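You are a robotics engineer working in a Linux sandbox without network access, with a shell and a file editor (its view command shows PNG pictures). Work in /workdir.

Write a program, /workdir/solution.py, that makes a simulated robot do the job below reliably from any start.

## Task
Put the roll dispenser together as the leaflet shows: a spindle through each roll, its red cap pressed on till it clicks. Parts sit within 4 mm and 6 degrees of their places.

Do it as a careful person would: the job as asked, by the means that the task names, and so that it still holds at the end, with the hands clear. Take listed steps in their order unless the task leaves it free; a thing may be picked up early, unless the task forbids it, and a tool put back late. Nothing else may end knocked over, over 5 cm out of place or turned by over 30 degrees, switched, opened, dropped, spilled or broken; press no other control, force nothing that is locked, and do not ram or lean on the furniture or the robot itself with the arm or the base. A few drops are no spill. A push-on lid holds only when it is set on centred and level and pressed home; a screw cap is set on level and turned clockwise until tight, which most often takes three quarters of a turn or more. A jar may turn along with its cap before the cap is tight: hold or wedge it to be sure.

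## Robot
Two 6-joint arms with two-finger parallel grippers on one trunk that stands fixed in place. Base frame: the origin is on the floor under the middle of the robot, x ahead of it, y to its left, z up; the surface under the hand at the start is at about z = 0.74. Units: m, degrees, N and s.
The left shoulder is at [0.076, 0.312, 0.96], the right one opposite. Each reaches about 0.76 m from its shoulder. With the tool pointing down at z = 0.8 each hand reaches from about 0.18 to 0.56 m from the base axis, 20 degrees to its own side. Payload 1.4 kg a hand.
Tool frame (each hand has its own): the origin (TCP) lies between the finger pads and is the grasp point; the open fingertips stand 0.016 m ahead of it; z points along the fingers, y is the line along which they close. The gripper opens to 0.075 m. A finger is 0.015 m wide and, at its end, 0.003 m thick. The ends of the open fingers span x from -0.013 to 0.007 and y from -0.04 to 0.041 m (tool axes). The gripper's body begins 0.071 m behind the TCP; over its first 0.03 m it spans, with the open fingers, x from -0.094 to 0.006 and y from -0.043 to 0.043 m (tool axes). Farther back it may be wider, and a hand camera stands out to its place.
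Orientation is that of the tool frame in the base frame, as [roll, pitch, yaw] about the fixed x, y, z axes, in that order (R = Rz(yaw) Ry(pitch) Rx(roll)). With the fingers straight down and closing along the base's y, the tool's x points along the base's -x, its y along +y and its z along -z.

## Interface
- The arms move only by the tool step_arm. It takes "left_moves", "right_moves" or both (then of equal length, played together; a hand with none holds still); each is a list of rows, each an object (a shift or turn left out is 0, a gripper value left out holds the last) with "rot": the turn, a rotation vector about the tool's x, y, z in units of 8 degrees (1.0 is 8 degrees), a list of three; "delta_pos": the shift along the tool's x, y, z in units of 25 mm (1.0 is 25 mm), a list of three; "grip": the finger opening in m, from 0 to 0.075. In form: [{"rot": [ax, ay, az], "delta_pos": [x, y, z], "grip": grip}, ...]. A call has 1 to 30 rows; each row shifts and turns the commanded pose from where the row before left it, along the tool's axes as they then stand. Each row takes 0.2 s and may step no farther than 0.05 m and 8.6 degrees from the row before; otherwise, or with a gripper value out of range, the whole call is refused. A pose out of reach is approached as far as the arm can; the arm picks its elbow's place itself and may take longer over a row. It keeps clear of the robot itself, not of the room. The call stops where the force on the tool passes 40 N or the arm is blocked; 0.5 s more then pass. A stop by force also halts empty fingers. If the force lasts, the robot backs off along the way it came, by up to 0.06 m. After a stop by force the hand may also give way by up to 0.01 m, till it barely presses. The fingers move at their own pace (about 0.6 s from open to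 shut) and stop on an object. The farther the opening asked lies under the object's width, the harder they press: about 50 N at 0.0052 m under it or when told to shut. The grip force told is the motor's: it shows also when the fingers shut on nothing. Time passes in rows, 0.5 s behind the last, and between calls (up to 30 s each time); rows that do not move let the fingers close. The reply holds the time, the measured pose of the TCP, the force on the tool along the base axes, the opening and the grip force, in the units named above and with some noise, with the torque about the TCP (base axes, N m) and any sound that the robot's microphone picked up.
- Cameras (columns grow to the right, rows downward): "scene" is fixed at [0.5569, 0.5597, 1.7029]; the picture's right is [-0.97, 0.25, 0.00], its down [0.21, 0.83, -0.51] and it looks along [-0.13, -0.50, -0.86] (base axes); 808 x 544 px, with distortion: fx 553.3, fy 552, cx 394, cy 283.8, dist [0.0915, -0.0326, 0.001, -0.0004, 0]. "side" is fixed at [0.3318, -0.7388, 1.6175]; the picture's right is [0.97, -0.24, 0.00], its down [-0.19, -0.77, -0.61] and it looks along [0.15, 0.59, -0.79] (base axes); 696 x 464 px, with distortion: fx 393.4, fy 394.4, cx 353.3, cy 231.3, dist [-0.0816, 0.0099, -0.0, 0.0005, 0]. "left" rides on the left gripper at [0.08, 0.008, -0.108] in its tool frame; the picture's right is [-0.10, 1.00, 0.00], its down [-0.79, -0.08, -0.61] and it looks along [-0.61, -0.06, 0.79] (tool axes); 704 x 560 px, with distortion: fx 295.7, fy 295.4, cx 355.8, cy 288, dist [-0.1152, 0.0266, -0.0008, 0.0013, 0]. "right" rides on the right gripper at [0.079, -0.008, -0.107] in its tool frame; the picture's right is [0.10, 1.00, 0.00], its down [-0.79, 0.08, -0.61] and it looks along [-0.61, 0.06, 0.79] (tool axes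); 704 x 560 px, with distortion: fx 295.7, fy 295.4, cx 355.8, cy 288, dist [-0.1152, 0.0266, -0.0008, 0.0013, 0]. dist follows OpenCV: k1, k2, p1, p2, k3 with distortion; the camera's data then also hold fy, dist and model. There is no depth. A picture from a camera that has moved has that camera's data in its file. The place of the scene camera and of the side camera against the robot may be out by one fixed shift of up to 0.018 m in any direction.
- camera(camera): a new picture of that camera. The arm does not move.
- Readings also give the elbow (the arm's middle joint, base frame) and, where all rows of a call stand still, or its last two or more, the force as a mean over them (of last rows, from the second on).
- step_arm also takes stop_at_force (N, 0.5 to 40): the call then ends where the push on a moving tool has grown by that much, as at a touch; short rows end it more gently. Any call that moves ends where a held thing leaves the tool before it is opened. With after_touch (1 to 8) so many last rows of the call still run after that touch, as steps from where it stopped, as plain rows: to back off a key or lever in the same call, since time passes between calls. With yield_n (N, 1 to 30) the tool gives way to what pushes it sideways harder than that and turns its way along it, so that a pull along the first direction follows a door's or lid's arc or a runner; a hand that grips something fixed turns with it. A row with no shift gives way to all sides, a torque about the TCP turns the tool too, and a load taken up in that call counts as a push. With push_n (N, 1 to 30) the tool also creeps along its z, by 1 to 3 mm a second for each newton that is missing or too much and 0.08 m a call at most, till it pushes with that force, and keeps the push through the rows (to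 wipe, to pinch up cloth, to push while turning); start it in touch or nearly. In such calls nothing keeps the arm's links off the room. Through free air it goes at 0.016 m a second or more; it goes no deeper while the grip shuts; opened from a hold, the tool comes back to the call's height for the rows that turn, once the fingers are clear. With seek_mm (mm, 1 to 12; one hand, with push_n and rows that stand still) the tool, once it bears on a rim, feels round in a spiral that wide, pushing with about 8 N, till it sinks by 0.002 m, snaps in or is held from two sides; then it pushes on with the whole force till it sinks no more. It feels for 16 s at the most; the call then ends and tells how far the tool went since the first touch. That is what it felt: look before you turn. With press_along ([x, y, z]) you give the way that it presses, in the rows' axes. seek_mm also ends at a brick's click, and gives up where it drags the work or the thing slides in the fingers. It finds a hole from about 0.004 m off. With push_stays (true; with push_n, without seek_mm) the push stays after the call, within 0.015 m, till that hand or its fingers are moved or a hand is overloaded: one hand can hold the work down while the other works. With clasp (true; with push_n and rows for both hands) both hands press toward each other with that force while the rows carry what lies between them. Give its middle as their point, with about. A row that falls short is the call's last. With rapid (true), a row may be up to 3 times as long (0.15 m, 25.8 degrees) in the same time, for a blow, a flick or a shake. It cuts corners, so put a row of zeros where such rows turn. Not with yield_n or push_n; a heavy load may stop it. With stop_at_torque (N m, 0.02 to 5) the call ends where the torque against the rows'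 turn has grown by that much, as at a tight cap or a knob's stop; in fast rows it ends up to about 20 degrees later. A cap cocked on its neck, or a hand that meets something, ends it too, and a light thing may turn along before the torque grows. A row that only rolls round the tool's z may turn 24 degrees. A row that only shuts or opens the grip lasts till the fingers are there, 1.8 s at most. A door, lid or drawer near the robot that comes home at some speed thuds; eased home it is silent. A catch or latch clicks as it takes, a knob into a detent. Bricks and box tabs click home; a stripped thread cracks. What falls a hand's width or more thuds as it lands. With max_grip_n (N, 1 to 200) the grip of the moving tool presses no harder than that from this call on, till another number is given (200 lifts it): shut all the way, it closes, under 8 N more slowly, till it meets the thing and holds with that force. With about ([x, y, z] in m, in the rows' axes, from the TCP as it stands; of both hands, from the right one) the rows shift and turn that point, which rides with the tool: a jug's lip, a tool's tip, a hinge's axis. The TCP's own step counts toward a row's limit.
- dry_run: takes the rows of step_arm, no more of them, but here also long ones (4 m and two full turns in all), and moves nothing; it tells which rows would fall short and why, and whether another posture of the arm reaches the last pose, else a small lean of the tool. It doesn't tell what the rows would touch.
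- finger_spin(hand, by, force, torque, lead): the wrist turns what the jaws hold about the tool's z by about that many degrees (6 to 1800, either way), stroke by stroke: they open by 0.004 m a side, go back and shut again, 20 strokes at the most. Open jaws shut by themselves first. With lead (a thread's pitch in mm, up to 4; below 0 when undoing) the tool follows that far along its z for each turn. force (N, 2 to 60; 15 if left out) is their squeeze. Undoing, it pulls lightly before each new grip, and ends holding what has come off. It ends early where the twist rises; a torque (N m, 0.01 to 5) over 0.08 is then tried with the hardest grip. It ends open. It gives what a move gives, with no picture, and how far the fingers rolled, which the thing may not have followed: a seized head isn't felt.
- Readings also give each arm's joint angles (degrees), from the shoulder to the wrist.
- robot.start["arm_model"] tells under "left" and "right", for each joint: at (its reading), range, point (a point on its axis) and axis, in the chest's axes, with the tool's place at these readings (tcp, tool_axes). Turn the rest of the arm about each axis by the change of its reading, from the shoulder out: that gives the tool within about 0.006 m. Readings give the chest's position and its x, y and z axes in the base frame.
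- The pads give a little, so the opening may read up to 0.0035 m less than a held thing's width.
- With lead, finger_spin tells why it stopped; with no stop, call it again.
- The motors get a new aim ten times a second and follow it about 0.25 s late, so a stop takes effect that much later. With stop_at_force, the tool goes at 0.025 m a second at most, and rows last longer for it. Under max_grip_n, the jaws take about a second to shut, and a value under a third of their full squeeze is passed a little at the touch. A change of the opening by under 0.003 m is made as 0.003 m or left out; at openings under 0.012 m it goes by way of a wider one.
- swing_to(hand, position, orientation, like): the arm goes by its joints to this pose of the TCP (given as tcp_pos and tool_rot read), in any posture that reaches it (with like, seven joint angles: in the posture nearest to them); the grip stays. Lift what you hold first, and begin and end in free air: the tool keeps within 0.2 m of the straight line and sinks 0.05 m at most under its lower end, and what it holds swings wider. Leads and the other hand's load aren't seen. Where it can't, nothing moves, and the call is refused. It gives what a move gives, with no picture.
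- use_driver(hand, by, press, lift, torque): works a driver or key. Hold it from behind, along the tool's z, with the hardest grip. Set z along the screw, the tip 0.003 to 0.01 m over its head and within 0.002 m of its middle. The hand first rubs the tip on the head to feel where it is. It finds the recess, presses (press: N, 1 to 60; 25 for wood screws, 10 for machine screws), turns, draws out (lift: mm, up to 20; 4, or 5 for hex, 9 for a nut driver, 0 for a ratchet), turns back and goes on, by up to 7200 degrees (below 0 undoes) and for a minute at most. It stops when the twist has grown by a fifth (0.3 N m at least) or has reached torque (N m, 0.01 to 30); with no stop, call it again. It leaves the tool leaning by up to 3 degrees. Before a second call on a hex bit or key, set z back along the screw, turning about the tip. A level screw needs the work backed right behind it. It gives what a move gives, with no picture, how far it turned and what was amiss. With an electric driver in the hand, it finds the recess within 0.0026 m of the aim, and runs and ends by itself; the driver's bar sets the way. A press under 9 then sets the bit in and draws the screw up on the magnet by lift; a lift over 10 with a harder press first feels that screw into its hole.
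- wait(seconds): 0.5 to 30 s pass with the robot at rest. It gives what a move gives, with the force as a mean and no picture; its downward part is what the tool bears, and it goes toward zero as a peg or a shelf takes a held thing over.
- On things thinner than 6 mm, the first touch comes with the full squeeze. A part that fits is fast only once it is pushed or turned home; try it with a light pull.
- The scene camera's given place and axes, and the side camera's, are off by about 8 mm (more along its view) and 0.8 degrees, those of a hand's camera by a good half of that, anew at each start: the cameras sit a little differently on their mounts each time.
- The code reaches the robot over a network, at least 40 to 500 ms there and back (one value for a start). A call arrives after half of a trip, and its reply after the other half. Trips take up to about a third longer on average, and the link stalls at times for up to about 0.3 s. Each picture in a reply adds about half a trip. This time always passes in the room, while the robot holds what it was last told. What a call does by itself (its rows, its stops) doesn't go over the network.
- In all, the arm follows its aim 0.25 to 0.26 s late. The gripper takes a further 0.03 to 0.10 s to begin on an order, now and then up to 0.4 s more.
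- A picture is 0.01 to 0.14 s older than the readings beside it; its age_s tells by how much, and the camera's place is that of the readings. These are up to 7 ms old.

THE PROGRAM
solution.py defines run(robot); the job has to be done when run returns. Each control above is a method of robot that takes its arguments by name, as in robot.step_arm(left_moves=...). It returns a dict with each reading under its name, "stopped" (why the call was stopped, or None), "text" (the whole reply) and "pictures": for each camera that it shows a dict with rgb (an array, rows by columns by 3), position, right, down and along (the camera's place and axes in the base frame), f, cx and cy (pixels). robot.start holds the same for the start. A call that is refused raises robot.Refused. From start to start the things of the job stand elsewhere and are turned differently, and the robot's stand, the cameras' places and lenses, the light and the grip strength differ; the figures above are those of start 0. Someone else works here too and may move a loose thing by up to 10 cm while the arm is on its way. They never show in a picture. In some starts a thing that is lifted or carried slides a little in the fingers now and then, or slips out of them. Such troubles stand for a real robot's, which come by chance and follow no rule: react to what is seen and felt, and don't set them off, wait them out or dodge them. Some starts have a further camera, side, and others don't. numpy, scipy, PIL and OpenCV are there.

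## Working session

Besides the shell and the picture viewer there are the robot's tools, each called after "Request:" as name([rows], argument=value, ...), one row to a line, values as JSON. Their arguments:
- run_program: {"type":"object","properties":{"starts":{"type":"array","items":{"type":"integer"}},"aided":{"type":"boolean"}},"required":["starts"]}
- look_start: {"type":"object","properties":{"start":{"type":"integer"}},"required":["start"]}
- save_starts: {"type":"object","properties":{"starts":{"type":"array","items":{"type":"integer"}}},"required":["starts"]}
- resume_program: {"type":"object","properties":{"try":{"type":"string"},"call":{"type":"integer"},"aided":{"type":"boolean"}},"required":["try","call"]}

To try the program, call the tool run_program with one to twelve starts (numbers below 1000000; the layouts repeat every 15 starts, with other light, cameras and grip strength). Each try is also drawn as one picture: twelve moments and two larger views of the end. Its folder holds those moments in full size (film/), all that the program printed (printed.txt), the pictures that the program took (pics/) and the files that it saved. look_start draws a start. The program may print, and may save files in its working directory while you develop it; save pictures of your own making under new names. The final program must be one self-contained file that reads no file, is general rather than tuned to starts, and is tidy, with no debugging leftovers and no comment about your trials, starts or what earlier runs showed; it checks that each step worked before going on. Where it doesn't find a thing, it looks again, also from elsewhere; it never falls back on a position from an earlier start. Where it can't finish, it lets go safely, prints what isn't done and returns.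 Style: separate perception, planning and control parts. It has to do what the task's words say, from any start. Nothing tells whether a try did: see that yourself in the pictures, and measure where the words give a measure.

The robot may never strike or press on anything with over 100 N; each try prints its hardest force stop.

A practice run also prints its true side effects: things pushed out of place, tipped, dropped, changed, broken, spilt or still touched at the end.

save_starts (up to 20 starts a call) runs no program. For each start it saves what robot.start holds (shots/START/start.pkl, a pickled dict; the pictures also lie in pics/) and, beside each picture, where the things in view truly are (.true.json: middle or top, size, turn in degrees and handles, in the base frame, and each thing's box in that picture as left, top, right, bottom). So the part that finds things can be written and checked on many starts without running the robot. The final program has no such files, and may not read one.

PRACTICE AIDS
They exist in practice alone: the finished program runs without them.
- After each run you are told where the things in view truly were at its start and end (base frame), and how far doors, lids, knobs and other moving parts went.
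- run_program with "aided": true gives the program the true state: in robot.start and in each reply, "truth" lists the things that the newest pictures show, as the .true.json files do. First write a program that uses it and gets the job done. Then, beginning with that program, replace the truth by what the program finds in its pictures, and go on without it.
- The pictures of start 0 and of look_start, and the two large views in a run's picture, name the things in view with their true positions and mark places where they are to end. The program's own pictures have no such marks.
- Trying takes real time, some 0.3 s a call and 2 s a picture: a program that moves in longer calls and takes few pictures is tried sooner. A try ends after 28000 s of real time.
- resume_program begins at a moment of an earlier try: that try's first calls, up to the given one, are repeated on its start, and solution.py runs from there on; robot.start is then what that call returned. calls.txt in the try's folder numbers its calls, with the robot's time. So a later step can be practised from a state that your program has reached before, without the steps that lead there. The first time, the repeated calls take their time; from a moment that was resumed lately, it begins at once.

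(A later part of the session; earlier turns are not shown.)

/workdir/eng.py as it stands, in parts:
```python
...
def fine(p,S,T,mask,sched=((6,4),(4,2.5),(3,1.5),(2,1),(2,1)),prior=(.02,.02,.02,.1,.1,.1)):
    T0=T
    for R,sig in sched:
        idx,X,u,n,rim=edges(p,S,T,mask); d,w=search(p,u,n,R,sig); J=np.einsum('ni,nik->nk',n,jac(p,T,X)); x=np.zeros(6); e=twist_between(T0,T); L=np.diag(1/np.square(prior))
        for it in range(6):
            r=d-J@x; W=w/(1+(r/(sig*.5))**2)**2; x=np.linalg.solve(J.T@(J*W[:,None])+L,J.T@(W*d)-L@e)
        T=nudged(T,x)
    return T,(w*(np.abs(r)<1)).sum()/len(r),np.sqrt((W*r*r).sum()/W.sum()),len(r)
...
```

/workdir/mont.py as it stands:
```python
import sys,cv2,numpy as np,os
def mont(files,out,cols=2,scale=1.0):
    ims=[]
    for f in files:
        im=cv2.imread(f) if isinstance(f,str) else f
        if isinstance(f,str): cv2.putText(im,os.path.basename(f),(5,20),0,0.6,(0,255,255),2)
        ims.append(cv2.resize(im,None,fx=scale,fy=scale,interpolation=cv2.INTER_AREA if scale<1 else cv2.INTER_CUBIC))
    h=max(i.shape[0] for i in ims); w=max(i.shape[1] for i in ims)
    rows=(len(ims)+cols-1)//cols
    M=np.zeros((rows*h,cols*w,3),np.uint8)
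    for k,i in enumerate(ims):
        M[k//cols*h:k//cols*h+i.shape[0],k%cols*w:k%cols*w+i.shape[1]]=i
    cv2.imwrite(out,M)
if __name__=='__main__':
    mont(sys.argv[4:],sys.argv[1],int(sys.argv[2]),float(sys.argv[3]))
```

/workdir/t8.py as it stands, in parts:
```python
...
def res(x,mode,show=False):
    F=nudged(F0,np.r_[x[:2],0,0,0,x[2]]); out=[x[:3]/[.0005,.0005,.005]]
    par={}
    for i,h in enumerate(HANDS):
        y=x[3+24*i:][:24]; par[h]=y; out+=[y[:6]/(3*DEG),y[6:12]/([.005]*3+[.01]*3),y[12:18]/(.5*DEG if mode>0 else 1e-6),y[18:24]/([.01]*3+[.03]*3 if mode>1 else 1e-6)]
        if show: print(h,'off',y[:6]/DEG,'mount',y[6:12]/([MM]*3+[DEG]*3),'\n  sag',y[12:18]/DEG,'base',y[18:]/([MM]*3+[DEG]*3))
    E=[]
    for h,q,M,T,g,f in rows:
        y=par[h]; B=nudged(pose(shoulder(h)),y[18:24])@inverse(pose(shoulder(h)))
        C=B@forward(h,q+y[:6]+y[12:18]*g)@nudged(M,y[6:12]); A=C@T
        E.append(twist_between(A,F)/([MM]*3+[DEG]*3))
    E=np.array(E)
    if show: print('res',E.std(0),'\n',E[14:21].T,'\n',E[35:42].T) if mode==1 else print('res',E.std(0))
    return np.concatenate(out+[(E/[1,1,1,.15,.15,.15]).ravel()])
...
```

View /workdir/v/a.png

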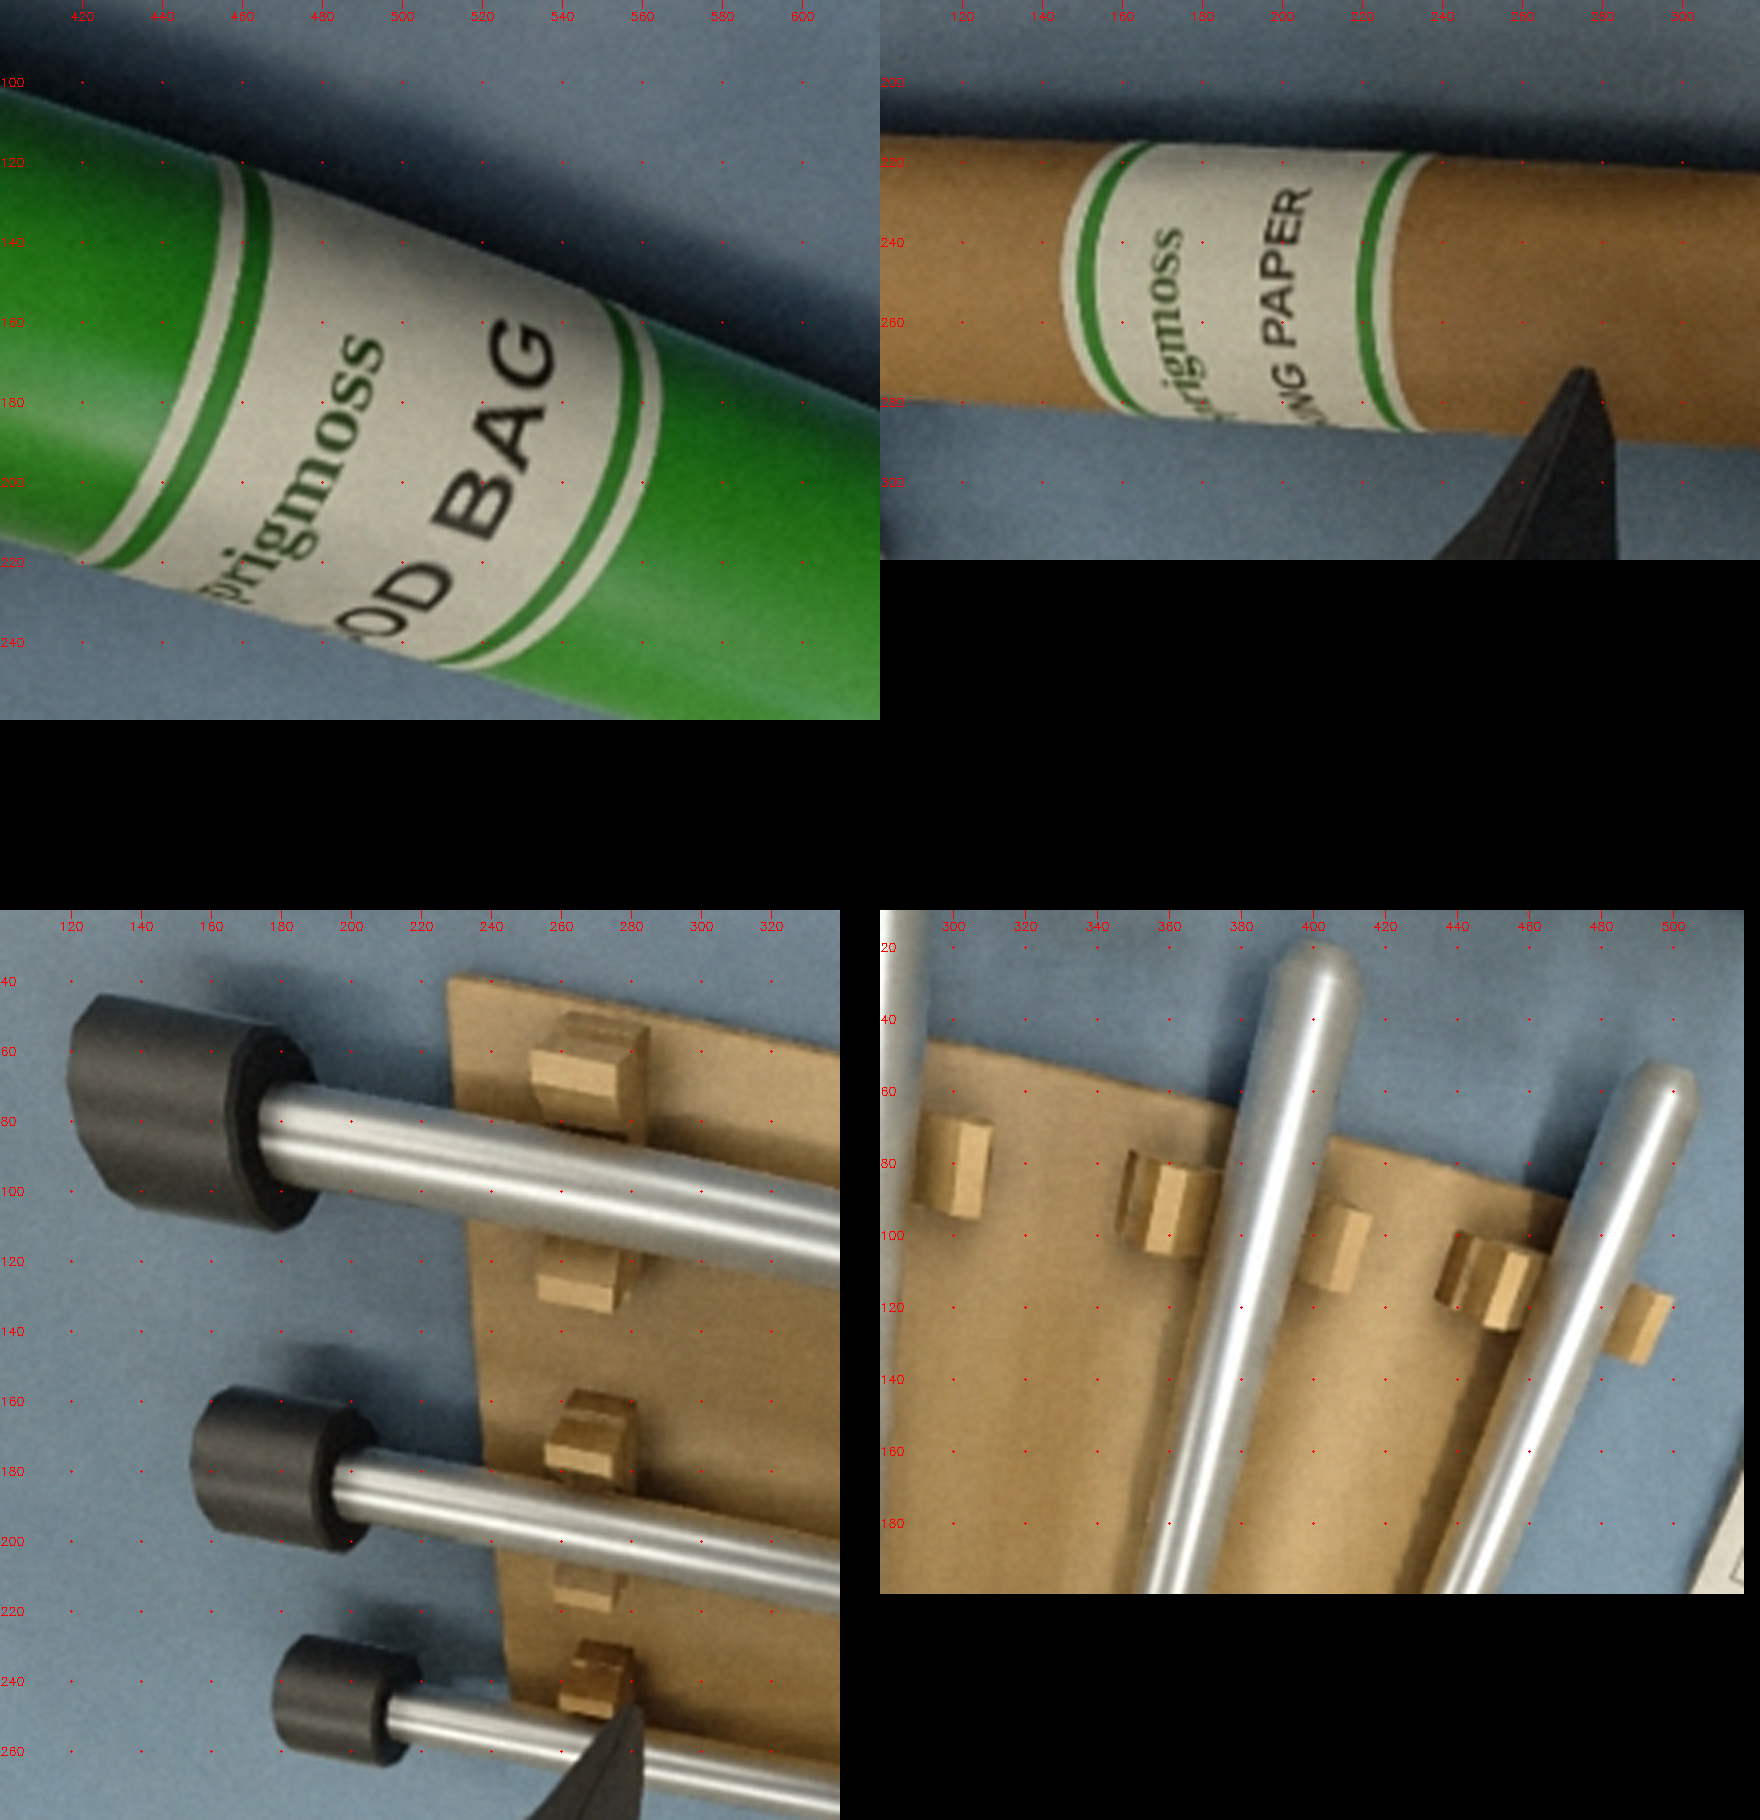

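```bash
cd /workdir; mkdir -p old; mv t*.py shapes_dev.py eng.py old/; cp src/c_shape.py old/; mv src/x_cal.py old/; rm -f fit4.pkl
cat > src/a_geom.py <<'E'
"""Assembles the roll dispenser: three rolls, three spindles, three caps and the guide bar.

The parts of this file: geometry, kinematics, shapes, perception, planning, control, the job.
Lengths are in metres and angles in radians; poses are 4 x 4 matrices in the base frame.
"""
import functools
import itertools
from collections import namedtuple

import cv2
import numpy as np
from scipy.spatial import ConvexHull
from scipy.spatial.transform import Rotation

# ======================================================================================
# Geometry
# ======================================================================================
MM = 0.001
DEG = np.pi / 180
EX, EY, EZ = np.eye(3)
TABLE = 0.74
norm = np.linalg.norm


def unit(v):
    v = np.asarray(v, float)
    return v / np.maximum(norm(v, axis=-1, keepdims=True), 1e-12)


def turn(vector):
    """Rotation matrix of a rotation vector."""
    return cv2.Rodrigues(np.asarray(vector, float))[0]


def turn_vector(R):
    return Rotation.from_matrix(R).as_rotvec()


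def pose(p=(0, 0, 0), R=None):
    T = np.eye(4)
    T[:3, 3] = p
    if R is not None:
        T[:3, :3] = R
    return T


def spun(vector):
    return pose(R=turn(vector))


def flat_pose(x, y, z, yaw):
    return pose((x, y, z), turn(EZ * yaw))


def inverse(T):
    return pose(-T[:3, :3].T @ T[:3, 3], T[:3, :3].T)


def apply(T, points):
    return np.asarray(points) @ T[:3, :3].T + T[:3, 3]


def shifted(T, shift):
    T = np.array(T)
    T[..., :3, 3] += shift
    return T


def nudged(T, twist):
    """T shifted by twist[:3] and turned about its own origin by twist[3:] (outer axes)."""
    return pose(T[:3, 3] + twist[:3], turn(twist[3:]) @ T[:3, :3])


def twist_between(A, B):
    """The twist with nudged(A, twist) == B."""
    return np.r_[B[:3, 3] - A[:3, 3], turn_vector(B[:3, :3] @ A[:3, :3].T)]


def twist_turn(R):
    """The matrix that turns both halves of a twist."""
    return np.kron(np.eye(2), R)


def twist_carry(lever):
    """The matrix that gives a rigid body's twist at a point that lies by the lever from its origin."""
    M = np.eye(6)
    M[:3, 3:] = np.cross(np.eye(3), lever).T
    return M


def spread(shift, angle):
    """Covariance of a twist from standard deviations in mm and degrees (one or three of each)."""
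    return np.diag(np.r_[np.ones(3) * shift * MM, np.ones(3) * angle * DEG] ** 2)


def heading(T):
    return np.arctan2(T[1, 0], T[0, 0])


def levelled(T):
    """A round thing's pose, rolled about its x axis till its y axis is level."""
    across = np.cross(EZ, T[:3, 0])
    if norm(across) < 0.05:
        return T
    return pose(T[:3, 3], np.c_[T[:3, 0], unit(across), np.cross(T[:3, 0], unit(across))])


def wrap(angle, period=2 * np.pi):
    return (angle + period / 2) % period - period / 2


def ramp(value, low, high):
    return np.clip((value - low) / (high - low), 0, 1)


def lattice(*axes):
    return np.array(list(itertools.product(*axes)), float)


def line_of_poses(A, B, step, angle_step=6 * DEG):
    """Evenly spaced poses from A (left out) to B."""
    twist = twist_between(A, B)
    count = max(1, int(np.ceil(max(norm(twist[:3]) / step, norm(twist[3:]) / angle_step))))
    return [nudged(A, twist * k / count) for k in range(1, count + 1)]


E
cat > src/b_kin.py <<'E'
# ======================================================================================
# Kinematics
# ======================================================================================
SIDE = {'left': 1.0, 'right': -1.0}
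HANDS = tuple(SIDE)
OTHER = {'left': 'right', 'right': 'left'}
SHOULDER_OFFSET, UPPER_ARM, FOREARM, WRIST_DROP = 0.02, 0.264, (0.245, 0.06), 0.074
ELBOW_KINK = np.arctan2(FOREARM[1], FOREARM[0])
WRIST_IN_TOOL = np.array([-0.044, 0.0, -0.1663])
TOOL_DOWN = np.diag([-1.0, 1.0, -1.0])
JOINT_LOW = np.array([-110, -60, 2, -88, -88, -118]) * DEG
JOINT_HIGH = np.array([110, 118, 175, 88, 88, 118]) * DEG
OPEN = 0.075


def shoulder(hand):
    return np.array([0.06, 0.3 * SIDE[hand], 0.96])


def chain(q):
    """The tool's pose, and a point on and the direction of each joint's axis, seen from the shoulder."""
    R = turn(EZ * q[0])
    pitch_axis = R[:, 1]
    points = [np.zeros(3), R[:, 0] * SHOULDER_OFFSET]
    R = R @ turn(EY * q[1])
    points.append(points[-1] + R[:, 2] * UPPER_ARM)
    R = R @ turn(EY * (q[2] - np.pi / 2))
    points.append(points[-1] + R[:, 0] * FOREARM[0] + R[:, 2] * FOREARM[1])
    R = R @ turn(EY * (q[3] - np.pi / 2))
    wrist, yaw_axis = points[-1] - R[:, 2] * WRIST_DROP, R[:, 0]
    R = R @ turn(EX * q[4])
    roll_axis = R[:, 2]
    R = R @ turn(EZ * q[5]) @ TOOL_DOWN
    axes = [EZ, pitch_axis, pitch_axis, pitch_axis, yaw_axis, roll_axis]
    return pose(wrist - R @ WRIST_IN_TOOL, R), np.array(points + [wrist, wrist]), np.array(axes)


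def solve_joints(T):
    """Joint angles for one pose or a stack of poses seen from the shoulder (elbow straight if too far)."""
    R = T[..., :3, :3]
    w = T[..., :3, 3] + R @ WRIST_IN_TOOL
    q1 = np.arctan2(w[..., 1], w[..., 0])
    out = np.stack([np.cos(q1), np.sin(q1), 0 * q1], -1)
    up = -R[..., :, 2]
    q5 = np.arcsin(np.clip(-(up * np.cross(EZ, out)).sum(-1), -1, 1))
    lean = np.arctan2((up * out).sum(-1), up[..., 2])
    yaw_axis = out * np.cos(lean)[..., None] - EZ * np.sin(lean)[..., None]
    q6 = np.arctan2((-R[..., :, 0] * np.cross(up, yaw_axis)).sum(-1), (-R[..., :, 0] * yaw_axis).sum(-1))
    r = np.hypot(w[..., 0], w[..., 1]) - SHOULDER_OFFSET + WRIST_DROP * np.sin(lean)
    z = w[..., 2] + WRIST_DROP * np.cos(lean)
    fore = np.hypot(*FOREARM)
    bend = np.arccos(np.clip((r * r + z * z - UPPER_ARM ** 2 - fore ** 2) / (2 * UPPER_ARM * fore), -1, 1))
    q2 = np.arctan2(r, z) - np.arctan2(fore * np.sin(bend), UPPER_ARM + fore * np.cos(bend))
    q3 = bend + ELBOW_KINK
    return np.stack([q1, q2, q3, lean + np.pi - q2 - q3, q5, q6], -1)


def joint_room(q):
    """How far the joints stay from their limits and the elbow from being straight."""
    return np.minimum(np.minimum(q - JOINT_LOW, JOINT_HIGH - q).min(-1), (q[..., 2] - ELBOW_KINK - 14 * DEG) / 2)


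def arm_balls(points):
    """Centres and radii of balls that cover an arm down to its wrist."""
    chainline = [(points[1], points[2], 6, 0.045), (points[2], points[3], 6, 0.045), (points[3], points[4], 3, 0.045)]
    return (np.vstack([np.linspace(a, b, count) for a, b, count, _ in chainline]),
            np.concatenate([np.full(count, radius) for _, _, count, radius in chainline]))


def tool_turn(azimuth=0.0, lean=0.0, spin=0.0):
    """Fingers down, spun about their axis, then leant outward along the given azimuth."""
    return turn(EZ * azimuth) @ turn(EY * -lean) @ turn(EZ * spin) @ TOOL_DOWN


E
cat > src/c_shape.py <<'E'
# ======================================================================================
# Shapes of the parts and of the gripper (drawn in mm)
# ======================================================================================
PALE, GREY, DARK, RED, GREEN, BROWN = range(6)
Outline = namedtuple('Outline', 'point tangent outward colour')


class Shape:
    """Convex pieces (for hiding and for clearance) and the edges that a camera can see."""

    def __init__(self, spacing=3.0):
        self.spacing = spacing * MM
        self.corners, self.creases, self.tubes, self.patches = [], [], [], []

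    def bulk(self, corners):
        """A convex piece whose edges are not looked for."""
        self.corners.append(np.array(corners, float) * MM)
        return self

    def hull(self, corners, colour):
        """A convex piece with sharp edges."""
        corners = self.bulk(corners).corners[-1]
        planes = self.planes_of(corners)
        touches = np.abs(corners @ planes[:, :3].T + planes[:, 3]) < 1e-7
        for i, j in itertools.combinations(range(len(corners)), 2):
            normals = planes[touches[i] & touches[j], :3]
            if len(normals) == 2 and normals[0] @ normals[1] < 0.9:
                for point in self.along(corners[i], corners[j]):
                    self.creases.append((point, unit(corners[j] - corners[i]), *normals, colour, True))
        return self

    def prism(self, xs, section, colour):
        return self.hull([(x, y, z) for x in xs for y, z in section], colour)

    def turned(self, profile, T=np.eye(4)):
        """A round piece about T's x axis: (x, radius, colour from there on), outside to the left of the line."""
        colours = [entry[2] for entry in profile]
        profile = np.array([entry[:2] for entry in profile], float) * MM
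        steps = unit(np.diff(profile, axis=0))
        normals = np.c_[-steps[:, 1], steps[:, 0]]
        origin, axis = T[:3, 3], T[:3, 0]

        def spokes(count):
            angles = np.arange(count) * 2 * np.pi / count
            return np.outer(np.cos(angles), T[:3, 1]) + np.outer(np.sin(angles), T[:3, 2])
        for (x, r), before, after, colour in zip(profile[1:-1], normals, normals[1:], colours[1:]):
            for spoke in spokes(20 if r < 7 * MM else 36):
                self.creases.append((origin + x * axis + r * spoke, np.cross(axis, spoke), before[0] * axis
                                     + before[1] * spoke, after[0] * axis + after[1] * spoke, colour, False))
        for (x0, r0), (x1, r1), colour in zip(profile, profile[1:], colours):
            if r0 == r1 and x1 > x0:
                self.tubes.append((self.along(origin + x0 * axis, origin + x1 * axis), axis, r0, colour))
        widest = profile[profile[:, 1] == profile[:, 1].max()][[0, -1]]
        return self.bulk(np.vstack([origin + x * axis + r * spokes(12) for x, r in widest]) / MM)

    def patch(self, xs, ys, zs, colour):
        """Points inside the thing that show this colour from all sides."""
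        self.patches.append((lattice(xs, ys, zs) * MM, colour))
        return self

    def along(self, a, b):
        count = max(1, int(norm(b - a) / self.spacing + 0.37))
        return a + np.outer((np.arange(count) + 0.5) / count, b - a)

    @staticmethod
    def planes_of(corners):
        planes = ConvexHull(corners).equations
        return planes[np.unique(planes.round(6) + 0.0, axis=0, return_index=True)[1]]

    def done(self):
        """Packs the pieces into one array and drops the edges where two of them join."""
        planes = [self.planes_of(corners) for corners in self.corners]
        self.planes = np.array([np.resize(p, (max(map(len, planes)), 4)) for p in planes])
        self.low, self.high = np.vstack(self.corners).min(0), np.vstack(self.corners).max(0)
        if self.creases:
            point, tangent, n1, n2, colour, may_join = (np.array(c) for c in zip(*self.creases))
            apart = 0.3 * MM * unit(n1 - n2)
            keep = ~may_join | (np.minimum(self.distance(point + apart), self.distance(point - apart)) > -0.05 * MM)
            self.creases = [c[keep] for c in (point, tangent, n1, n2, colour)]
        return self

    def skin(self, spacing):
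        """Points on the pieces' faces, about this far apart."""
        points = []
        for corners in self.corners:
            for face in corners[ConvexHull(corners).simplices]:
                count = int(norm(face - np.roll(face, 1, 0), axis=1).max() / spacing * 1.5) + 2
                shares = lattice(*[np.linspace(0, 1, count)] * 2)
                shares = shares[shares.sum(1) < 1.001]
                points.append(face[0] + shares @ (face[1:] - face[0]))
        points = np.vstack(self.corners + points)
        first = np.unique(np.round(points / spacing), axis=0, return_index=True)[1]
        return np.unique(np.vstack(self.corners + [points[first]]), axis=0)

    def distance(self, points):
        """Distance of points from the nearest piece (never too large; below zero inside)."""
        flat = self.planes.reshape(-1, 4)
        heights = points @ flat[:, :3].T + flat[:, 3]
        return heights.reshape(len(points), *self.planes.shape[:2]).max(2).min(1)

    def gap(self, points, far=0.03):
        """The least distance of any of the points, or far if none is that near."""
        near = points[((points > self.low - far) & (points < self.high + far)).all(1)]
        return min(far, self.distance(near).min()) if len(near) else far

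    def hides(self, points, eye, grown=-0.3 * MM):
        """Which points lie behind a piece as seen from the eye."""
        rays = eye - points
        cuts = (np.array([self.low - 3 * MM, self.high + 3 * MM])[:, None] - points) / np.where(rays == 0, 1e-9, rays)
        hidden = np.maximum(cuts.min(0).max(1), 0) < np.minimum(cuts.max(0).min(1), 1)
        flat = self.planes.reshape(-1, 4)
        size = (hidden.sum(), *self.planes.shape[:2])
        height = (points[hidden] @ flat[:, :3].T + flat[:, 3] - grown).reshape(size)
        slope = (rays[hidden] @ flat[:, :3].T).reshape(size)
        cut = -height / np.where(np.abs(slope) < 1e-9, 1e-9, slope)
        enter = np.where(slope <= -1e-9, cut, 0).max(2)
        leave = np.where(slope > -1e-9, cut, 1).min(2)
        hidden[hidden] = (np.maximum(enter, 0) < leave).any(1)
        return hidden

    def outline(self, eye):
        """The edge points that show from the eye; outward is zero for edges inside the silhouette."""
        point, tangent, n1, n2, colour = self.creases
        view = unit(eye - point)
        facing = np.sort(np.c_[(view * n1).sum(1), (view * n2).sum(1)])
        rim = facing[:, 0] < 0
        seen = np.where(rim, facing[:, 1] > 0.05, facing[:, 0] > 0.1)
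        parts = [(point[seen], tangent[seen], (unit(n1 + n2) * rim[:, None])[seen], colour[seen])]
        for centres, axis, radius, colour in self.tubes:
            toward = eye - centres[0] - axis * (axis @ (eye - centres[0]))
            ratio = radius / norm(toward)
            for sign in (1, -1) if ratio < 0.9 else ():
                out = ratio * unit(toward) + sign * np.sqrt(1 - ratio ** 2) * np.cross(axis, unit(toward))
                same = np.ones((len(centres), 1))
                parts.append((centres + radius * out, same * axis, same * out, np.full(len(centres), colour)))
        edges = Outline(*(np.concatenate(c) for c in zip(*parts)))
        return subset(edges, ~self.hides(edges.point, eye))


def subset(edges, keep):
    return Outline(*(column[keep] for column in edges))


UPRIGHT = turn(EY * -np.pi / 2)
CRADLES = (0.076, 0.016, -0.044)
AXIS_HEIGHT, WALL, PLATE_TOP, PEG_ROW = 0.035, 0.113, 0.013, -0.089
SPINDLE_HALF, KNOB_FACE, CAP_HALF = 0.133, 0.111, 0.012


def frame_shape(tb=13.0, zs=28.4, pz=31.0, za=24.1, f=9.5, g=13.0):
    """Origin under the plate's middle, x toward the knobs, y away from the pegs."""
    shape = Shape(4.0).hull(lattice((-113, 113), (-104, 104), (0, tb)), PALE)
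    ends = [-74] + [y / MM + d for y in CRADLES[::-1] for d in (-7.5, 7.5)] + [104]
    for side in (1, -1):
        xs = (side * 105, side * 113)
        shape.hull(lattice(xs, (-74, 104), (tb, zs)), PALE)
        for a, b in zip(ends[::2], ends[1::2]):
            shape.prism(xs, [(a, zs), (b, zs), (b, 54), (b - 4, 58), (a + 4, 58), (a, 54)], PALE)
        shape.turned([(tb, 4, GREY), (pz - 3, 4, GREY), (pz, 2.3, GREY), (pz, 0, GREY)],
                     pose((side * 0.09, PEG_ROW, 0), UPRIGHT))
        for y in CRADLES:
            shape.prism((-80, 80), [(y / MM + side * d, z) for d, z in [(f, tb), (20, za), (24.1, za), (g, tb)]], PALE)
    return shape.patch(range(-100, 101, 40), range(-92, 93, 46), [12], PALE).done()


def roll_shape(colour, core=12.0, label=26.0, s1=23.5, s2=21.0):
    band = [(-label, 22, PALE)] * (colour != PALE) + [(-s1, 22, GREEN), (-s2, 22, PALE), (s2, 22, GREEN),
                                                      (s1, 22, PALE)] + [(label, 22, colour)] * (colour != PALE)
    profile = [(-70, core, BROWN), (-100, core, BROWN), (-100, 22, colour), *band, (100, 22, colour),
               (100, core, BROWN), (70, core, BROWN)]
    return Shape().turned(profile).patch((-92, -65, -38, 38, 65, 92), (-14, 14), [0], colour).done()


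def spindle_shape(r=6.0, tl=4.6, k=111.0, kr=13.6):
    """x points from the tip to the knob."""
    shape = Shape().turned([(-133, 0, GREY), (-133, 3.1, GREY), (-133 + tl, r, GREY), (k, r, GREY)])
    shape.turned([(k, r, DARK), (k, kr - 1, DARK), (k + 1, kr, DARK), (132, kr, DARK), (133, kr - 1, DARK),
                  (133, 0, DARK)])
    return shape.patch(range(-125, 101, 25), [0], [0], GREY).patch((117, 127), (-7, 7), [0], DARK).done()


def cap_shape(r=13.8, bore=7.0, ch=1.8):
    """x points out of the bore."""
    profile = [(-12, 0), (-12, r - ch), (ch - 12, r), (12, r), (12, bore), (0, bore)]
    return Shape().turned([(x, radius, RED) for x, radius in profile]).patch((-8, 8), (-9, 0, 9), [0], RED).done()


def bar_shape(hx=90.0, hr=5.0):
    shape = Shape(4.0).hull(lattice((-110, 110), (-10, 10), (-11, 11)), GREY)
    for x, side in itertools.product((-hx, hx), (1, -1)):
        hole = pose((x * MM, 0, 0), turn(EY * side * np.pi / 2))
        shape.turned([(11, hr + 1, GREY), (11, hr, GREY), (6, hr, GREY)], hole).corners.pop()
    return shape.patch(range(-105, 106, 30), (-5, 5), [0], GREY).done()


def rest_shape(t=5.0):
    """Origin under the board's middle, x toward the spindles' knobs."""
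    shape = Shape(4.0).hull(lattice((-100, 100), (-80, 80), (0, t)), BROWN)
    for x, y, side in itertools.product((-80, 80), (-60, 0, 60), (1, -1)):
        section = [(2, t), (2, 15), (12, 24), (16, 22), (16, t)]
        shape.bulk([(x + dx, y + side * dy, z) for dx in (-6, 6) for dy, z in section])
    return shape.patch(range(-90, 91, 45), (-75, -30, 30, 75), [t], BROWN).done()


def leaflet_shape(w=210.0, run=134.0, h=265.0, depth=193.0):
    """Origin under the middle of the sheet's lower edge, y to the back."""
    shape = Shape(8.0).prism((-w, w), [(0, 0), (3, 0), (run + 3, h), (run, h)], PALE)
    shape.bulk([(x, y, z) for x in (-150, 150) for y, z in [(10, 0), (depth, 0), (run * 0.8 + 8, h * 0.8)]])
    for share in (0.04, 0.3, 0.6):
        shape.patch(range(-195, 196, 65), [run * share], [h * share], PALE)
    return shape.done()


FINGER_FRONT = [(6.1, 23.0, -48), (6.1, 14.6, -28), (5.3, 7.6, -9), (6, 4.9, 4), (6, 2.7, 16), (6, 0, 16)]
FINGER_BACK = [(-5.4, 0, 16), (-21.8, 0.15, -3), (-40.5, 1.6, -23)]


@functools.lru_cache(maxsize=None)
def gripper_shape(opening):
    """The hand in the tool frame with its camera as the last piece; opening in whole mm."""
    sections = [(16, -6, 2.7), (-9, -28, 7.6), (-30, -48, 15.5), (-50, -92, 24), (-72, -94, 24)]
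    shape = Shape()
    for side, pair in itertools.product((1, -1), zip(sections, sections[1:])):
        shape.bulk([(x, side * (opening / 2 + y), z) for z, back, thick in pair for x in (back, 6) for y in (0, thick)])
    shape.bulk(lattice((-94, 8), (-45, 45), (-101, -62)))
    shape.bulk([(-44 + 34 * np.cos(a), 34 * np.sin(a), z) for a in np.arange(8) * np.pi / 4 for z in (-101, -170)])
    return shape.bulk([*lattice([-12], (-6, 6), (-138, -120)), *lattice((66, 104), (-24, 24), (-138, -94))]).done()


class FingerEdges:
    """The fingers' silhouette, which shows a hand's camera where it sits on the hand."""

    def __init__(self, opening):
        line = np.array(FINGER_FRONT + FINGER_BACK) * MM + EY * opening / 2
        pairs = [(a * (1, side, 1), b * (1, side, 1), side) for side in (1, -1) for a, b in zip(line, line[1:])]
        self.parts = [(p, unit(b - a), side) for a, b, side in pairs for p in Shape(2.0).along(a, b)]

    def outline(self, eye):
        point, tangent, side = (np.array(c) for c in zip(*self.parts))
        outward = unit(np.cross(tangent, eye - point)) * side[:, None]
        return Outline(point, tangent, outward, np.full(len(point), DARK))


E
cat > src/d_belief.py <<'E'
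# ======================================================================================
# Perception: the estimate of where everything is
# ======================================================================================
ROLLS = ('green roll', 'white roll', 'brown roll')
SPINDLES = ('spindle 1', 'spindle 2', 'spindle 3')
CAPS = ('cap 1', 'cap 2', 'cap 3')
THINGS = ('frame', 'rest', *ROLLS, *SPINDLES, 'bar', *CAPS, 'leaflet')
FIXED_CAMERAS = ('scene', 'side')
ARM_SLACK = spread(0.9, 0.13)


def make_shapes():
    return {'frame': frame_shape(), 'rest': rest_shape(), 'bar': bar_shape(), 'leaflet': leaflet_shape(),
            **dict(zip(ROLLS, map(roll_shape, (GREEN, PALE, BROWN)))),
            **dict.fromkeys(SPINDLES, spindle_shape()), **dict.fromkeys(CAPS, cap_shape())}


class Belief:
    """A tree of uncertain poses with one joint covariance (an iterated Kalman filter).

    Each arm has a shoulder, offsets of its joints' readings, some slack at the tool, which is
    forgotten as the arm moves, and a camera. A thing hangs on the table, a hand or another thing.
    """

    def __init__(self):
        names = [f'{part} {hand}' for hand in HANDS for part in ('shoulder', 'joints', 'camera')]
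        names += [*HANDS, *THINGS, *(f'camera {name}' for name in FIXED_CAMERAS)]
        self.slot = {name: slice(6 * k, 6 * k + 6) for k, name in enumerate(names)}
        self.cov = np.zeros((6 * len(names),) * 2)
        self.parent, self.local, self.read_joints = {}, {}, {}
        self.opening = dict.fromkeys(HANDS, OPEN)
        self.shapes = make_shapes()
        for hand in HANDS:
            self.put(f'shoulder {hand}', None, pose(shoulder(hand)), spread(3, 0.4))
            self.put(f'joints {hand}', f'shoulder {hand}', np.zeros(6), np.eye(6) * (2.2 * DEG) ** 2)
            self.put(hand, f'joints {hand}', np.eye(4), ARM_SLACK)

    def put(self, name, parent, local, cov):
        """Sets a pose anew, with its covariance in the parent's axes."""
        slot = self.slot[name]
        self.parent[name], self.local[name] = parent, local
        self.cov[slot], self.cov[:, slot] = 0, 0
        self.cov[slot, slot] = cov

    def hang(self, name, parent, cov):
        """Hands a thing over to another parent where it is."""
        self.put(name, parent, inverse(self.pose(parent)) @ self.pose(name), cov)

    def loosen(self, name, cov):
        self.cov[self.slot[name], self.slot[name]] += cov

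    def forget(self, name):
        for child in self.children(name):
            self.forget(child)
        self.parent.pop(name, None)

    def knows(self, name):
        return name in self.parent

    def known(self):
        return [name for name in THINGS if name in self.parent]

    def children(self, name):
        return [child for child in self.known() if self.parent[child] == name]

    def set_reading(self, hand, tool):
        """Takes the tool's pose as the motors tell it."""
        q = solve_joints(shifted(tool, -shoulder(hand)))
        way = norm((q - self.read_joints.get(hand, q)) * (1, 1, 1, 0.5, 0.5, 0.2))
        self.read_joints[hand] = q
        if way > 0.1 * DEG:
            kept, slot = 0.9 * np.exp(-way / 0.25), self.slot[hand]
            self.local[hand] = nudged(np.eye(4), kept * twist_between(np.eye(4), self.local[hand]))
            self.cov[slot] *= kept
            self.cov[:, slot] *= kept
            self.loosen(hand, (1 - kept ** 2) * ARM_SLACK)
            self.loosen(f'joints {hand}', np.eye(6) * min(way, 0.5) * (0.04 * DEG) ** 2)

    def joints(self, hand):
        return self.read_joints[hand] + self.local[f'joints {hand}']

    def step(self, name):
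        """A pose in its parent's frame, and the twist of it that each of its six states gives."""
        if not name.startswith('joints'):
            return self.local[name], np.eye(6)
        T, points, axes = chain(self.joints(name.split()[1]))
        return T, np.vstack([np.cross(axes, T[:3, 3] - points).T, axes.T])

    def pose(self, name):
        return np.eye(4) if name is None else self.pose(self.parent[name]) @ self.step(name)[0]

    def locate(self, name):
        """A pose in the base frame, and its twist as a linear function of the state."""
        if name is None:
            return np.eye(4), np.zeros((6, len(self.cov)))
        outer, J = self.locate(self.parent[name])
        local, own = self.step(name)
        T = outer @ local
        J = twist_carry(T[:3, 3] - outer[:3, 3]) @ J
        J[:, self.slot[name]] += twist_turn(outer[:3, :3]) @ own
        return T, J

    def relative(self, name, base):
        """The same, seen from another pose of the tree."""
        (T, J), (B, K) = self.locate(name), self.locate(base)
        return inverse(B) @ T, twist_turn(B[:3, :3].T) @ (J - twist_carry(T[:3, 3] - B[:3, 3]) @ K)

    def expected(self, name, base):
        T, H = self.relative(name, base)
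        return T, H @ self.cov @ H.T

    def surprise(self, name, camera, sighting):
        """Squared Mahalanobis distance of a sighting from what is expected."""
        T, cov = self.expected(name, camera)
        miss = sighting.weights @ twist_between(T, sighting.pose) + sighting.rest
        return miss @ np.linalg.solve(sighting.weights @ cov @ sighting.weights.T + np.eye(6), miss)

    def learn(self, name, camera, sighting):
        before, change = dict(self.local), np.zeros(len(self.cov))
        for _ in range(3):
            T, H = self.relative(name, camera)
            H = sighting.weights @ H
            miss = sighting.weights @ twist_between(T, sighting.pose) + sighting.rest
            gain = np.linalg.solve(H @ self.cov @ H.T + np.eye(6), H @ self.cov).T
            change = gain @ (miss + H @ change)
            for key, value in before.items():
                step = change[self.slot[key]]
                self.local[key] = value + step if value.ndim == 1 else nudged(value, step)
        self.cov -= gain @ H @ self.cov
        self.cov = (self.cov + self.cov.T) / 2

    # ---- the arms as they truly stand ----
    def joints_for(self, hand, tools):
        """True joint angles that bring the tool to these poses, and the room that they leave."""
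        q = solve_joints(inverse(self.pose(f'shoulder {hand}')) @ np.asarray(tools) @ inverse(self.local[hand]))
        return q, np.minimum(joint_room(q - self.local[f'joints {hand}']), (q[..., 2] - ELBOW_KINK - 10 * DEG) / 2)

    def tool_at(self, hand, q):
        return self.pose(f'shoulder {hand}') @ chain(q)[0] @ self.local[hand]

    def reading_at(self, hand, q):
        """What the motors tell of the tool's pose at these true joint angles."""
        return shifted(chain(q - self.local[f'joints {hand}'])[0], shoulder(hand))

    def balls(self, hand, q=None):
        centres, radii = arm_balls(chain(self.joints(hand) if q is None else q)[1])
        return apply(self.pose(f'shoulder {hand}'), centres), radii

    def gripper(self, hand):
        return gripper_shape(round(self.opening[hand] / MM))


E
cat > src/e_view.py <<'E'
# ======================================================================================
# Perception: fitting a shape to a picture
# ======================================================================================
Sighting = namedtuple('Sighting', 'pose weights rest count matched coloured evidence')


class View:
    """One picture: its lens, maps of how well each pixel suits each colour, and where the robot hides it."""

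    def __init__(self, picture, table_tone=None):
        self.focus = np.array([picture['f'], picture.get('fy', picture['f'])])
        self.centre = np.array([picture['cx'], picture['cy']])
        self.distortion = np.r_[picture.get('dist', []), np.zeros(5)][:5]
        rgb = cv2.GaussianBlur(picture['rgb'].astype(np.float32), (0, 0), 0.7)
        self.size = np.array(rgb.shape[1::-1])
        self.contrast = rgb - 0.6 * rgb.mean(2, keepdims=True)
        red, green, blue = np.log(cv2.GaussianBlur(rgb, (0, 0), 0.7) + 4).transpose(2, 0, 1)
        tones = np.dstack([red - blue, red + blue - 2 * green, (red + green + blue) / 3])
        self.table_tone = self.find_table(tones, table_tone)
        warm, pink, light = (tones - self.table_tone.astype(np.float32)).transpose(2, 0, 1)
        plain = ramp(warm, 0.05, 0.16) * ramp(warm, 0.75, 0.5) * ramp(np.abs(pink), 0.45, 0.25)
        self.colours = np.array([
            plain * ramp(light, -0.3, 0.1),
            plain * ramp(light, -0.9, -0.5),
            ramp(light, -0.35, -0.7) * ramp(np.abs(pink), 0.5, 0.3) * ramp(warm, 0.9, 0.6) * ramp(warm, 0, 0.1),
            ramp(pink, 0.25, 0.55) * ramp(warm, 0.4, 0.7),
            ramp(pink, -0.5, -0.9) * ramp(warm + pink, 0.1, -0.3),
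            ramp(warm, 0.5, 0.75) * ramp(pink, 0.35, 0.15) * ramp(warm + pink, 0.2, 0.45)])
        self.open = np.pad(np.ones(self.size[::-1] - 8, np.uint8), 4)

    @staticmethod
    def find_table(tones, guess):
        """The table is the bluest large surface."""
        tones = tones[::4, ::4].reshape(-1, 3)
        tones = tones[tones[:, 2] > 3.7]
        tone = np.median(tones[tones[:, 0] <= np.percentile(tones[:, 0], 12)], 0) if guess is None else guess
        for _ in range(3):
            near = norm(tones[:, :2] - tone[:2], axis=1) < 0.07
            if near.mean() > 0.04:
                tone = np.median(tones[near], 0)
        return tone

    def project(self, points):
        """Pixels of points in the camera's frame; far outside the picture for what the lens can't see."""
        flat = points[..., :2] / np.maximum(points[..., 2:], 1e-3)
        x, y = flat[..., :1], flat[..., 1:]
        k1, k2, p1, p2, k3 = self.distortion
        r2 = np.minimum(x * x + y * y, 3.0)
        bent = flat * (1 + r2 * (k1 + r2 * (k2 + r2 * k3)) + 2 * (p1 * y + p2 * x)) + r2 * (p2, p1)
        return bent * self.focus + self.centre

    def cover(self, points, margin=3):
        """Marks the convex hull of the points as hidden."""
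        points = points[points[:, 2] > 0.02]
        if len(points) > 2:
            hull = cv2.convexHull(np.clip(self.project(points), -3000, 3000).astype(np.int32))
            cv2.fillConvexPoly(self.open, hull, 0)
            cv2.polylines(self.open, [hull], True, 0, 2 * margin + 1)

    def index(self, pixels):
        pixels = np.clip(pixels + 0.5, 0, self.size - 1).astype(np.int32)
        return pixels[..., 1], pixels[..., 0]

    def shows(self, pixels):
        return self.open[self.index(pixels)] > 0

    def suits(self, pixels, colour):
        return self.colours[(colour, *self.index(pixels))]

    def sample(self, pixels):
        pixels = pixels.astype(np.float32)
        return cv2.remap(self.contrast, pixels, None, cv2.INTER_LINEAR, borderMode=cv2.BORDER_REPLICATE)


class Fitter:
    """Finds the pose, in the camera's frame, that lays a shape's edges on those of a picture."""

    def __init__(self, view, shape, others=()):
        self.view, self.shape, self.others = view, shape, others
        self.random = np.random.default_rng(0)

    def visible(self, T):
        """The edges that neither point at the camera nor lie behind other things."""
        eye = inverse(T)[:3, 3]
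        edges = self.shape.outline(eye)
        keep = norm(np.cross(edges.tangent, unit(edges.point - eye)), axis=1) > 0.3
        for shape, other in self.others:
            back = inverse(other)
            keep[keep] = ~shape.hides(apply(back @ T, edges.point[keep]), back[:3, 3], 0.0)
        return subset(edges, keep & (apply(T, edges.point)[:, 2] > 0.03))

    def laid(self, edges, T):
        """Pixels, outward normals, the pixels' change with a twist, and pixels to a metre."""
        points = apply(T, edges.point)
        pixels = self.view.project(points)
        lens = (self.view.project(points[:, None] + 1e-5 * np.eye(3)) - pixels[:, None]).transpose(0, 2, 1) / 1e-5
        along = unit(np.einsum('nij,nj->ni', lens, edges.tangent @ T[:3, :3].T))
        normals = along[:, ::-1] * (-1, 1)
        facing = np.einsum('ni,nij,nj->n', normals, lens, edges.outward @ T[:3, :3].T)
        J = np.concatenate([lens, np.cross((points - T[:3, 3])[:, None], lens)], 2)
        return pixels, normals * np.where(facing < 0, -1, 1)[:, None], J, self.view.focus[0] / points[:, 2]

    def scatter(self, T, cov):
        """Tries many poses drawn from the prior, in ever narrower rounds, by the colours along the outline."""
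        view, edges = self.view, self.visible(T)
        edges = subset(edges, (np.abs(view.project(apply(T, edges.point)) - view.centre) < view.size * 0.6).all(1))
        rim = edges.outward.any(1)
        edges = subset(edges, np.argsort(self.random.random(len(rim)) * np.where(rim, 1, 3))[:180])
        if len(edges.point) < 8:
            return T
        rim = edges.outward.any(1)
        values, vectors = np.linalg.eigh(cov)
        root = vectors * np.sqrt(np.maximum(values, 0))
        centre, width = np.zeros(6), 1.3
        for _ in range(6):
            pixels, normals, J, scale = self.laid(edges, nudged(T, root @ centre))
            blur = width * np.percentile(norm(np.einsum('ni,nik->nk', normals, J @ root), axis=1), 80)
            if blur < 0.9:
                break
            draws = self.random.normal(size=(1500 if blur > 6 else 500, 6)) * width
            tried = pixels + (draws @ (J @ root).reshape(-1, 6).T).reshape(len(draws), -1, 2)
            step = normals * np.clip(np.minimum(blur / 2, 4 * MM * scale), 2, 8)[:, None]
            gain = rim * (view.suits(tried - step, edges.colour) - view.suits(tried + step, edges.colour))
            if blur < 8:
                jump = np.abs(view.sample(tried + 1.2 * normals) - view.sample(tried - 1.2 * normals)).sum(2)
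                gain = gain + 0.6 * jump / (jump + 15)
            score = (gain * view.shows(tried)).mean(1) - 0.002 * ((centre + draws) ** 2).sum(1)
            best = np.argsort(-score)[:8]
            best = best[norm((tried[best] - tried[best[0]]).mean(1), axis=1) < blur / 2]
            centre, width = centre + draws[best].mean(0), width * 0.42
        return nudged(T, root @ centre)

    def find_edges(self, edges, pixels, normals, reach):
        """How far along each normal the likeliest edge lies, and how clear it is."""
        offsets = np.arange(-reach - 1, reach + 1.01, 0.5)
        line = pixels[:, None] + normals[:, None] * offsets[:, None]
        aside = (normals[:, ::-1] * (1, -1))[:, None]
        profile = sum(self.view.sample(line + k * aside) for k in (-1, 0, 1)) / 3
        slope = norm(profile[:, 2:] - profile[:, :-2], axis=2)
        middle, line, offsets = slope[:, 1:-1], line[:, 2:-2], offsets[2:-2]
        colour, step = edges.colour[:, None], 2 * normals[:, None]
        sides = self.view.suits(line - step, colour) - self.view.suits(line + step, colour)
        score = middle / (middle + 4) * (1 + 0.7 * sides * edges.outward.any(1)[:, None])
        score *= np.exp(-(offsets / reach) ** 2) * ((middle >= slope[:, 2:]) & (middle > slope[:, :-2]) & (middle > 1.8))
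        rows, best = np.arange(len(pixels)), score.argmax(1)
        a, b, c = (slope[rows, best + k] for k in range(3))
        return offsets[best] + 0.25 * (a - c) / np.minimum(a - 2 * b + c, -1e-6), (score.max(1) > 0) * np.minimum(b / 6, 1)

    def fit(self, expected, cov, floor=spread(0.25, 0.1)):
        """The sighting nearest to the expected pose, or None where too little of the shape is in view."""
        cov = cov + spread(0.3, 0.15)
        T, stiffness = self.scatter(expected, cov), np.linalg.inv(cov)
        for turn_number, reach in enumerate((4, 3, 2, 2)):
            if turn_number % 2 == 0:
                edges = self.visible(T)
                edges = subset(edges, self.view.shows(self.view.project(apply(T, edges.point))))
                if len(edges.point) < 10:
                    return None
            pixels, normals, J, scale = self.laid(edges, T)
            J = np.einsum('ni,nik->nk', normals, J)
            offsets, clear = self.find_edges(edges, pixels, normals, reach)
            noise = 0.5 * np.sqrt(max(1.0, clear.sum() / 50))
            step, strayed = np.zeros(6), twist_between(expected, T)
            for _ in range(5):
                weight = clear / (1 + ((offsets - J @ step) / (0.35 * reach)) ** 2) ** 2 / noise ** 2
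                step = np.linalg.solve(J.T * weight @ J + stiffness, J.T * weight @ offsets - stiffness @ strayed)
            T = nudged(T, step)
        misses, rim = offsets - J @ step, edges.outward.any(1)
        swell = rim * np.hypot(0.3, 0.25 * MM * scale)
        packed = np.linalg.qr(np.c_[J, swell, misses] * np.sqrt(weight)[:, None], mode='r')[:6]
        A, bias, rest = packed[:, :6], packed[:, 6], packed[:, 7]
        whiten = np.linalg.inv(np.linalg.cholesky(np.eye(6) + np.outer(bias, bias) + A @ floor @ A.T))
        hits = (clear > 0) & (np.abs(misses) < 1.1)
        inside = self.view.suits(pixels - 2.5 * normals, edges.colour)[rim]
        return Sighting(T, whiten @ A, whiten @ rest, len(hits), hits.mean(), inside.mean() if rim.any() else 0.0,
                        (clear * hits).sum() - 0.6 * (~hits).sum())


E
cat > dev.py <<'E'
import pickle,json,glob,time,sys,os
for f in sorted(glob.glob('/workdir/src/[a-w]_*.py')): exec(compile(open(f).read(),f,'exec'))
from mont import mont
np.set_printoptions(precision=2,suppress=True,linewidth=190)
def truth(start):
    T={}
    for f in glob.glob(f'/workdir/shots/{start}/pics/*.true.json'):
        for t in json.load(open(f))['things']:
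            if 'centre' in t: T[(t['name'],tuple(t['centre']))]=t
    return [T[k] for k in sorted(T)]
def start_of(s): return pickle.load(open(f'/workdir/shots/{s}/start.pkl','rb'))
TW=np.array([MM]*3+[DEG]*3)
E
cat > t1.py <<'E'
exec(open('dev.py').read())
ims=[]
pal=np.array([(255,255,255),(130,130,130),(160,0,160),(0,0,255),(0,200,0),(0,140,220)],np.float32)
for s,c in ((0,'scene'),(3,'scene'),(9,'scene'),(14,'scene'),(11,'right'),(2,'right'),(10,'side'),(12,'left')):
    p=start_of(s)['pictures'][c]; t=time.time(); v=View(p); print(time.time()-t,v.table_tone)
    C=v.colours.copy(); C[1]=np.clip(C[1]-C[0],0,1)
    ims.append(np.clip(np.einsum('khw,kc->hwc',C,pal),0,255).astype(np.uint8))
mont(ims,'v/a.png',3,.75)
t=time.time(); B=Belief(); print(time.time()-t)
E
python3 t1.py
```

```text
0.11613154411315918 [-0.18 -0.06  4.78]
0.11018228530883789 [-0.3  -0.05  5.34]
0.11878681182861328 [-0.11 -0.05  4.95]
0.10366582870483398 [-0.09 -0.02  5.04]
0.09115242958068848 [-0.13 -0.03  4.82]
0.09696769714355469 [-0.16 -0.04  5.01]
0.07962965965270996 [-0.23 -0.08  4.68]
0.0953981876373291 [-0.17 -0.03  5.05]
0.3605153560638428
```

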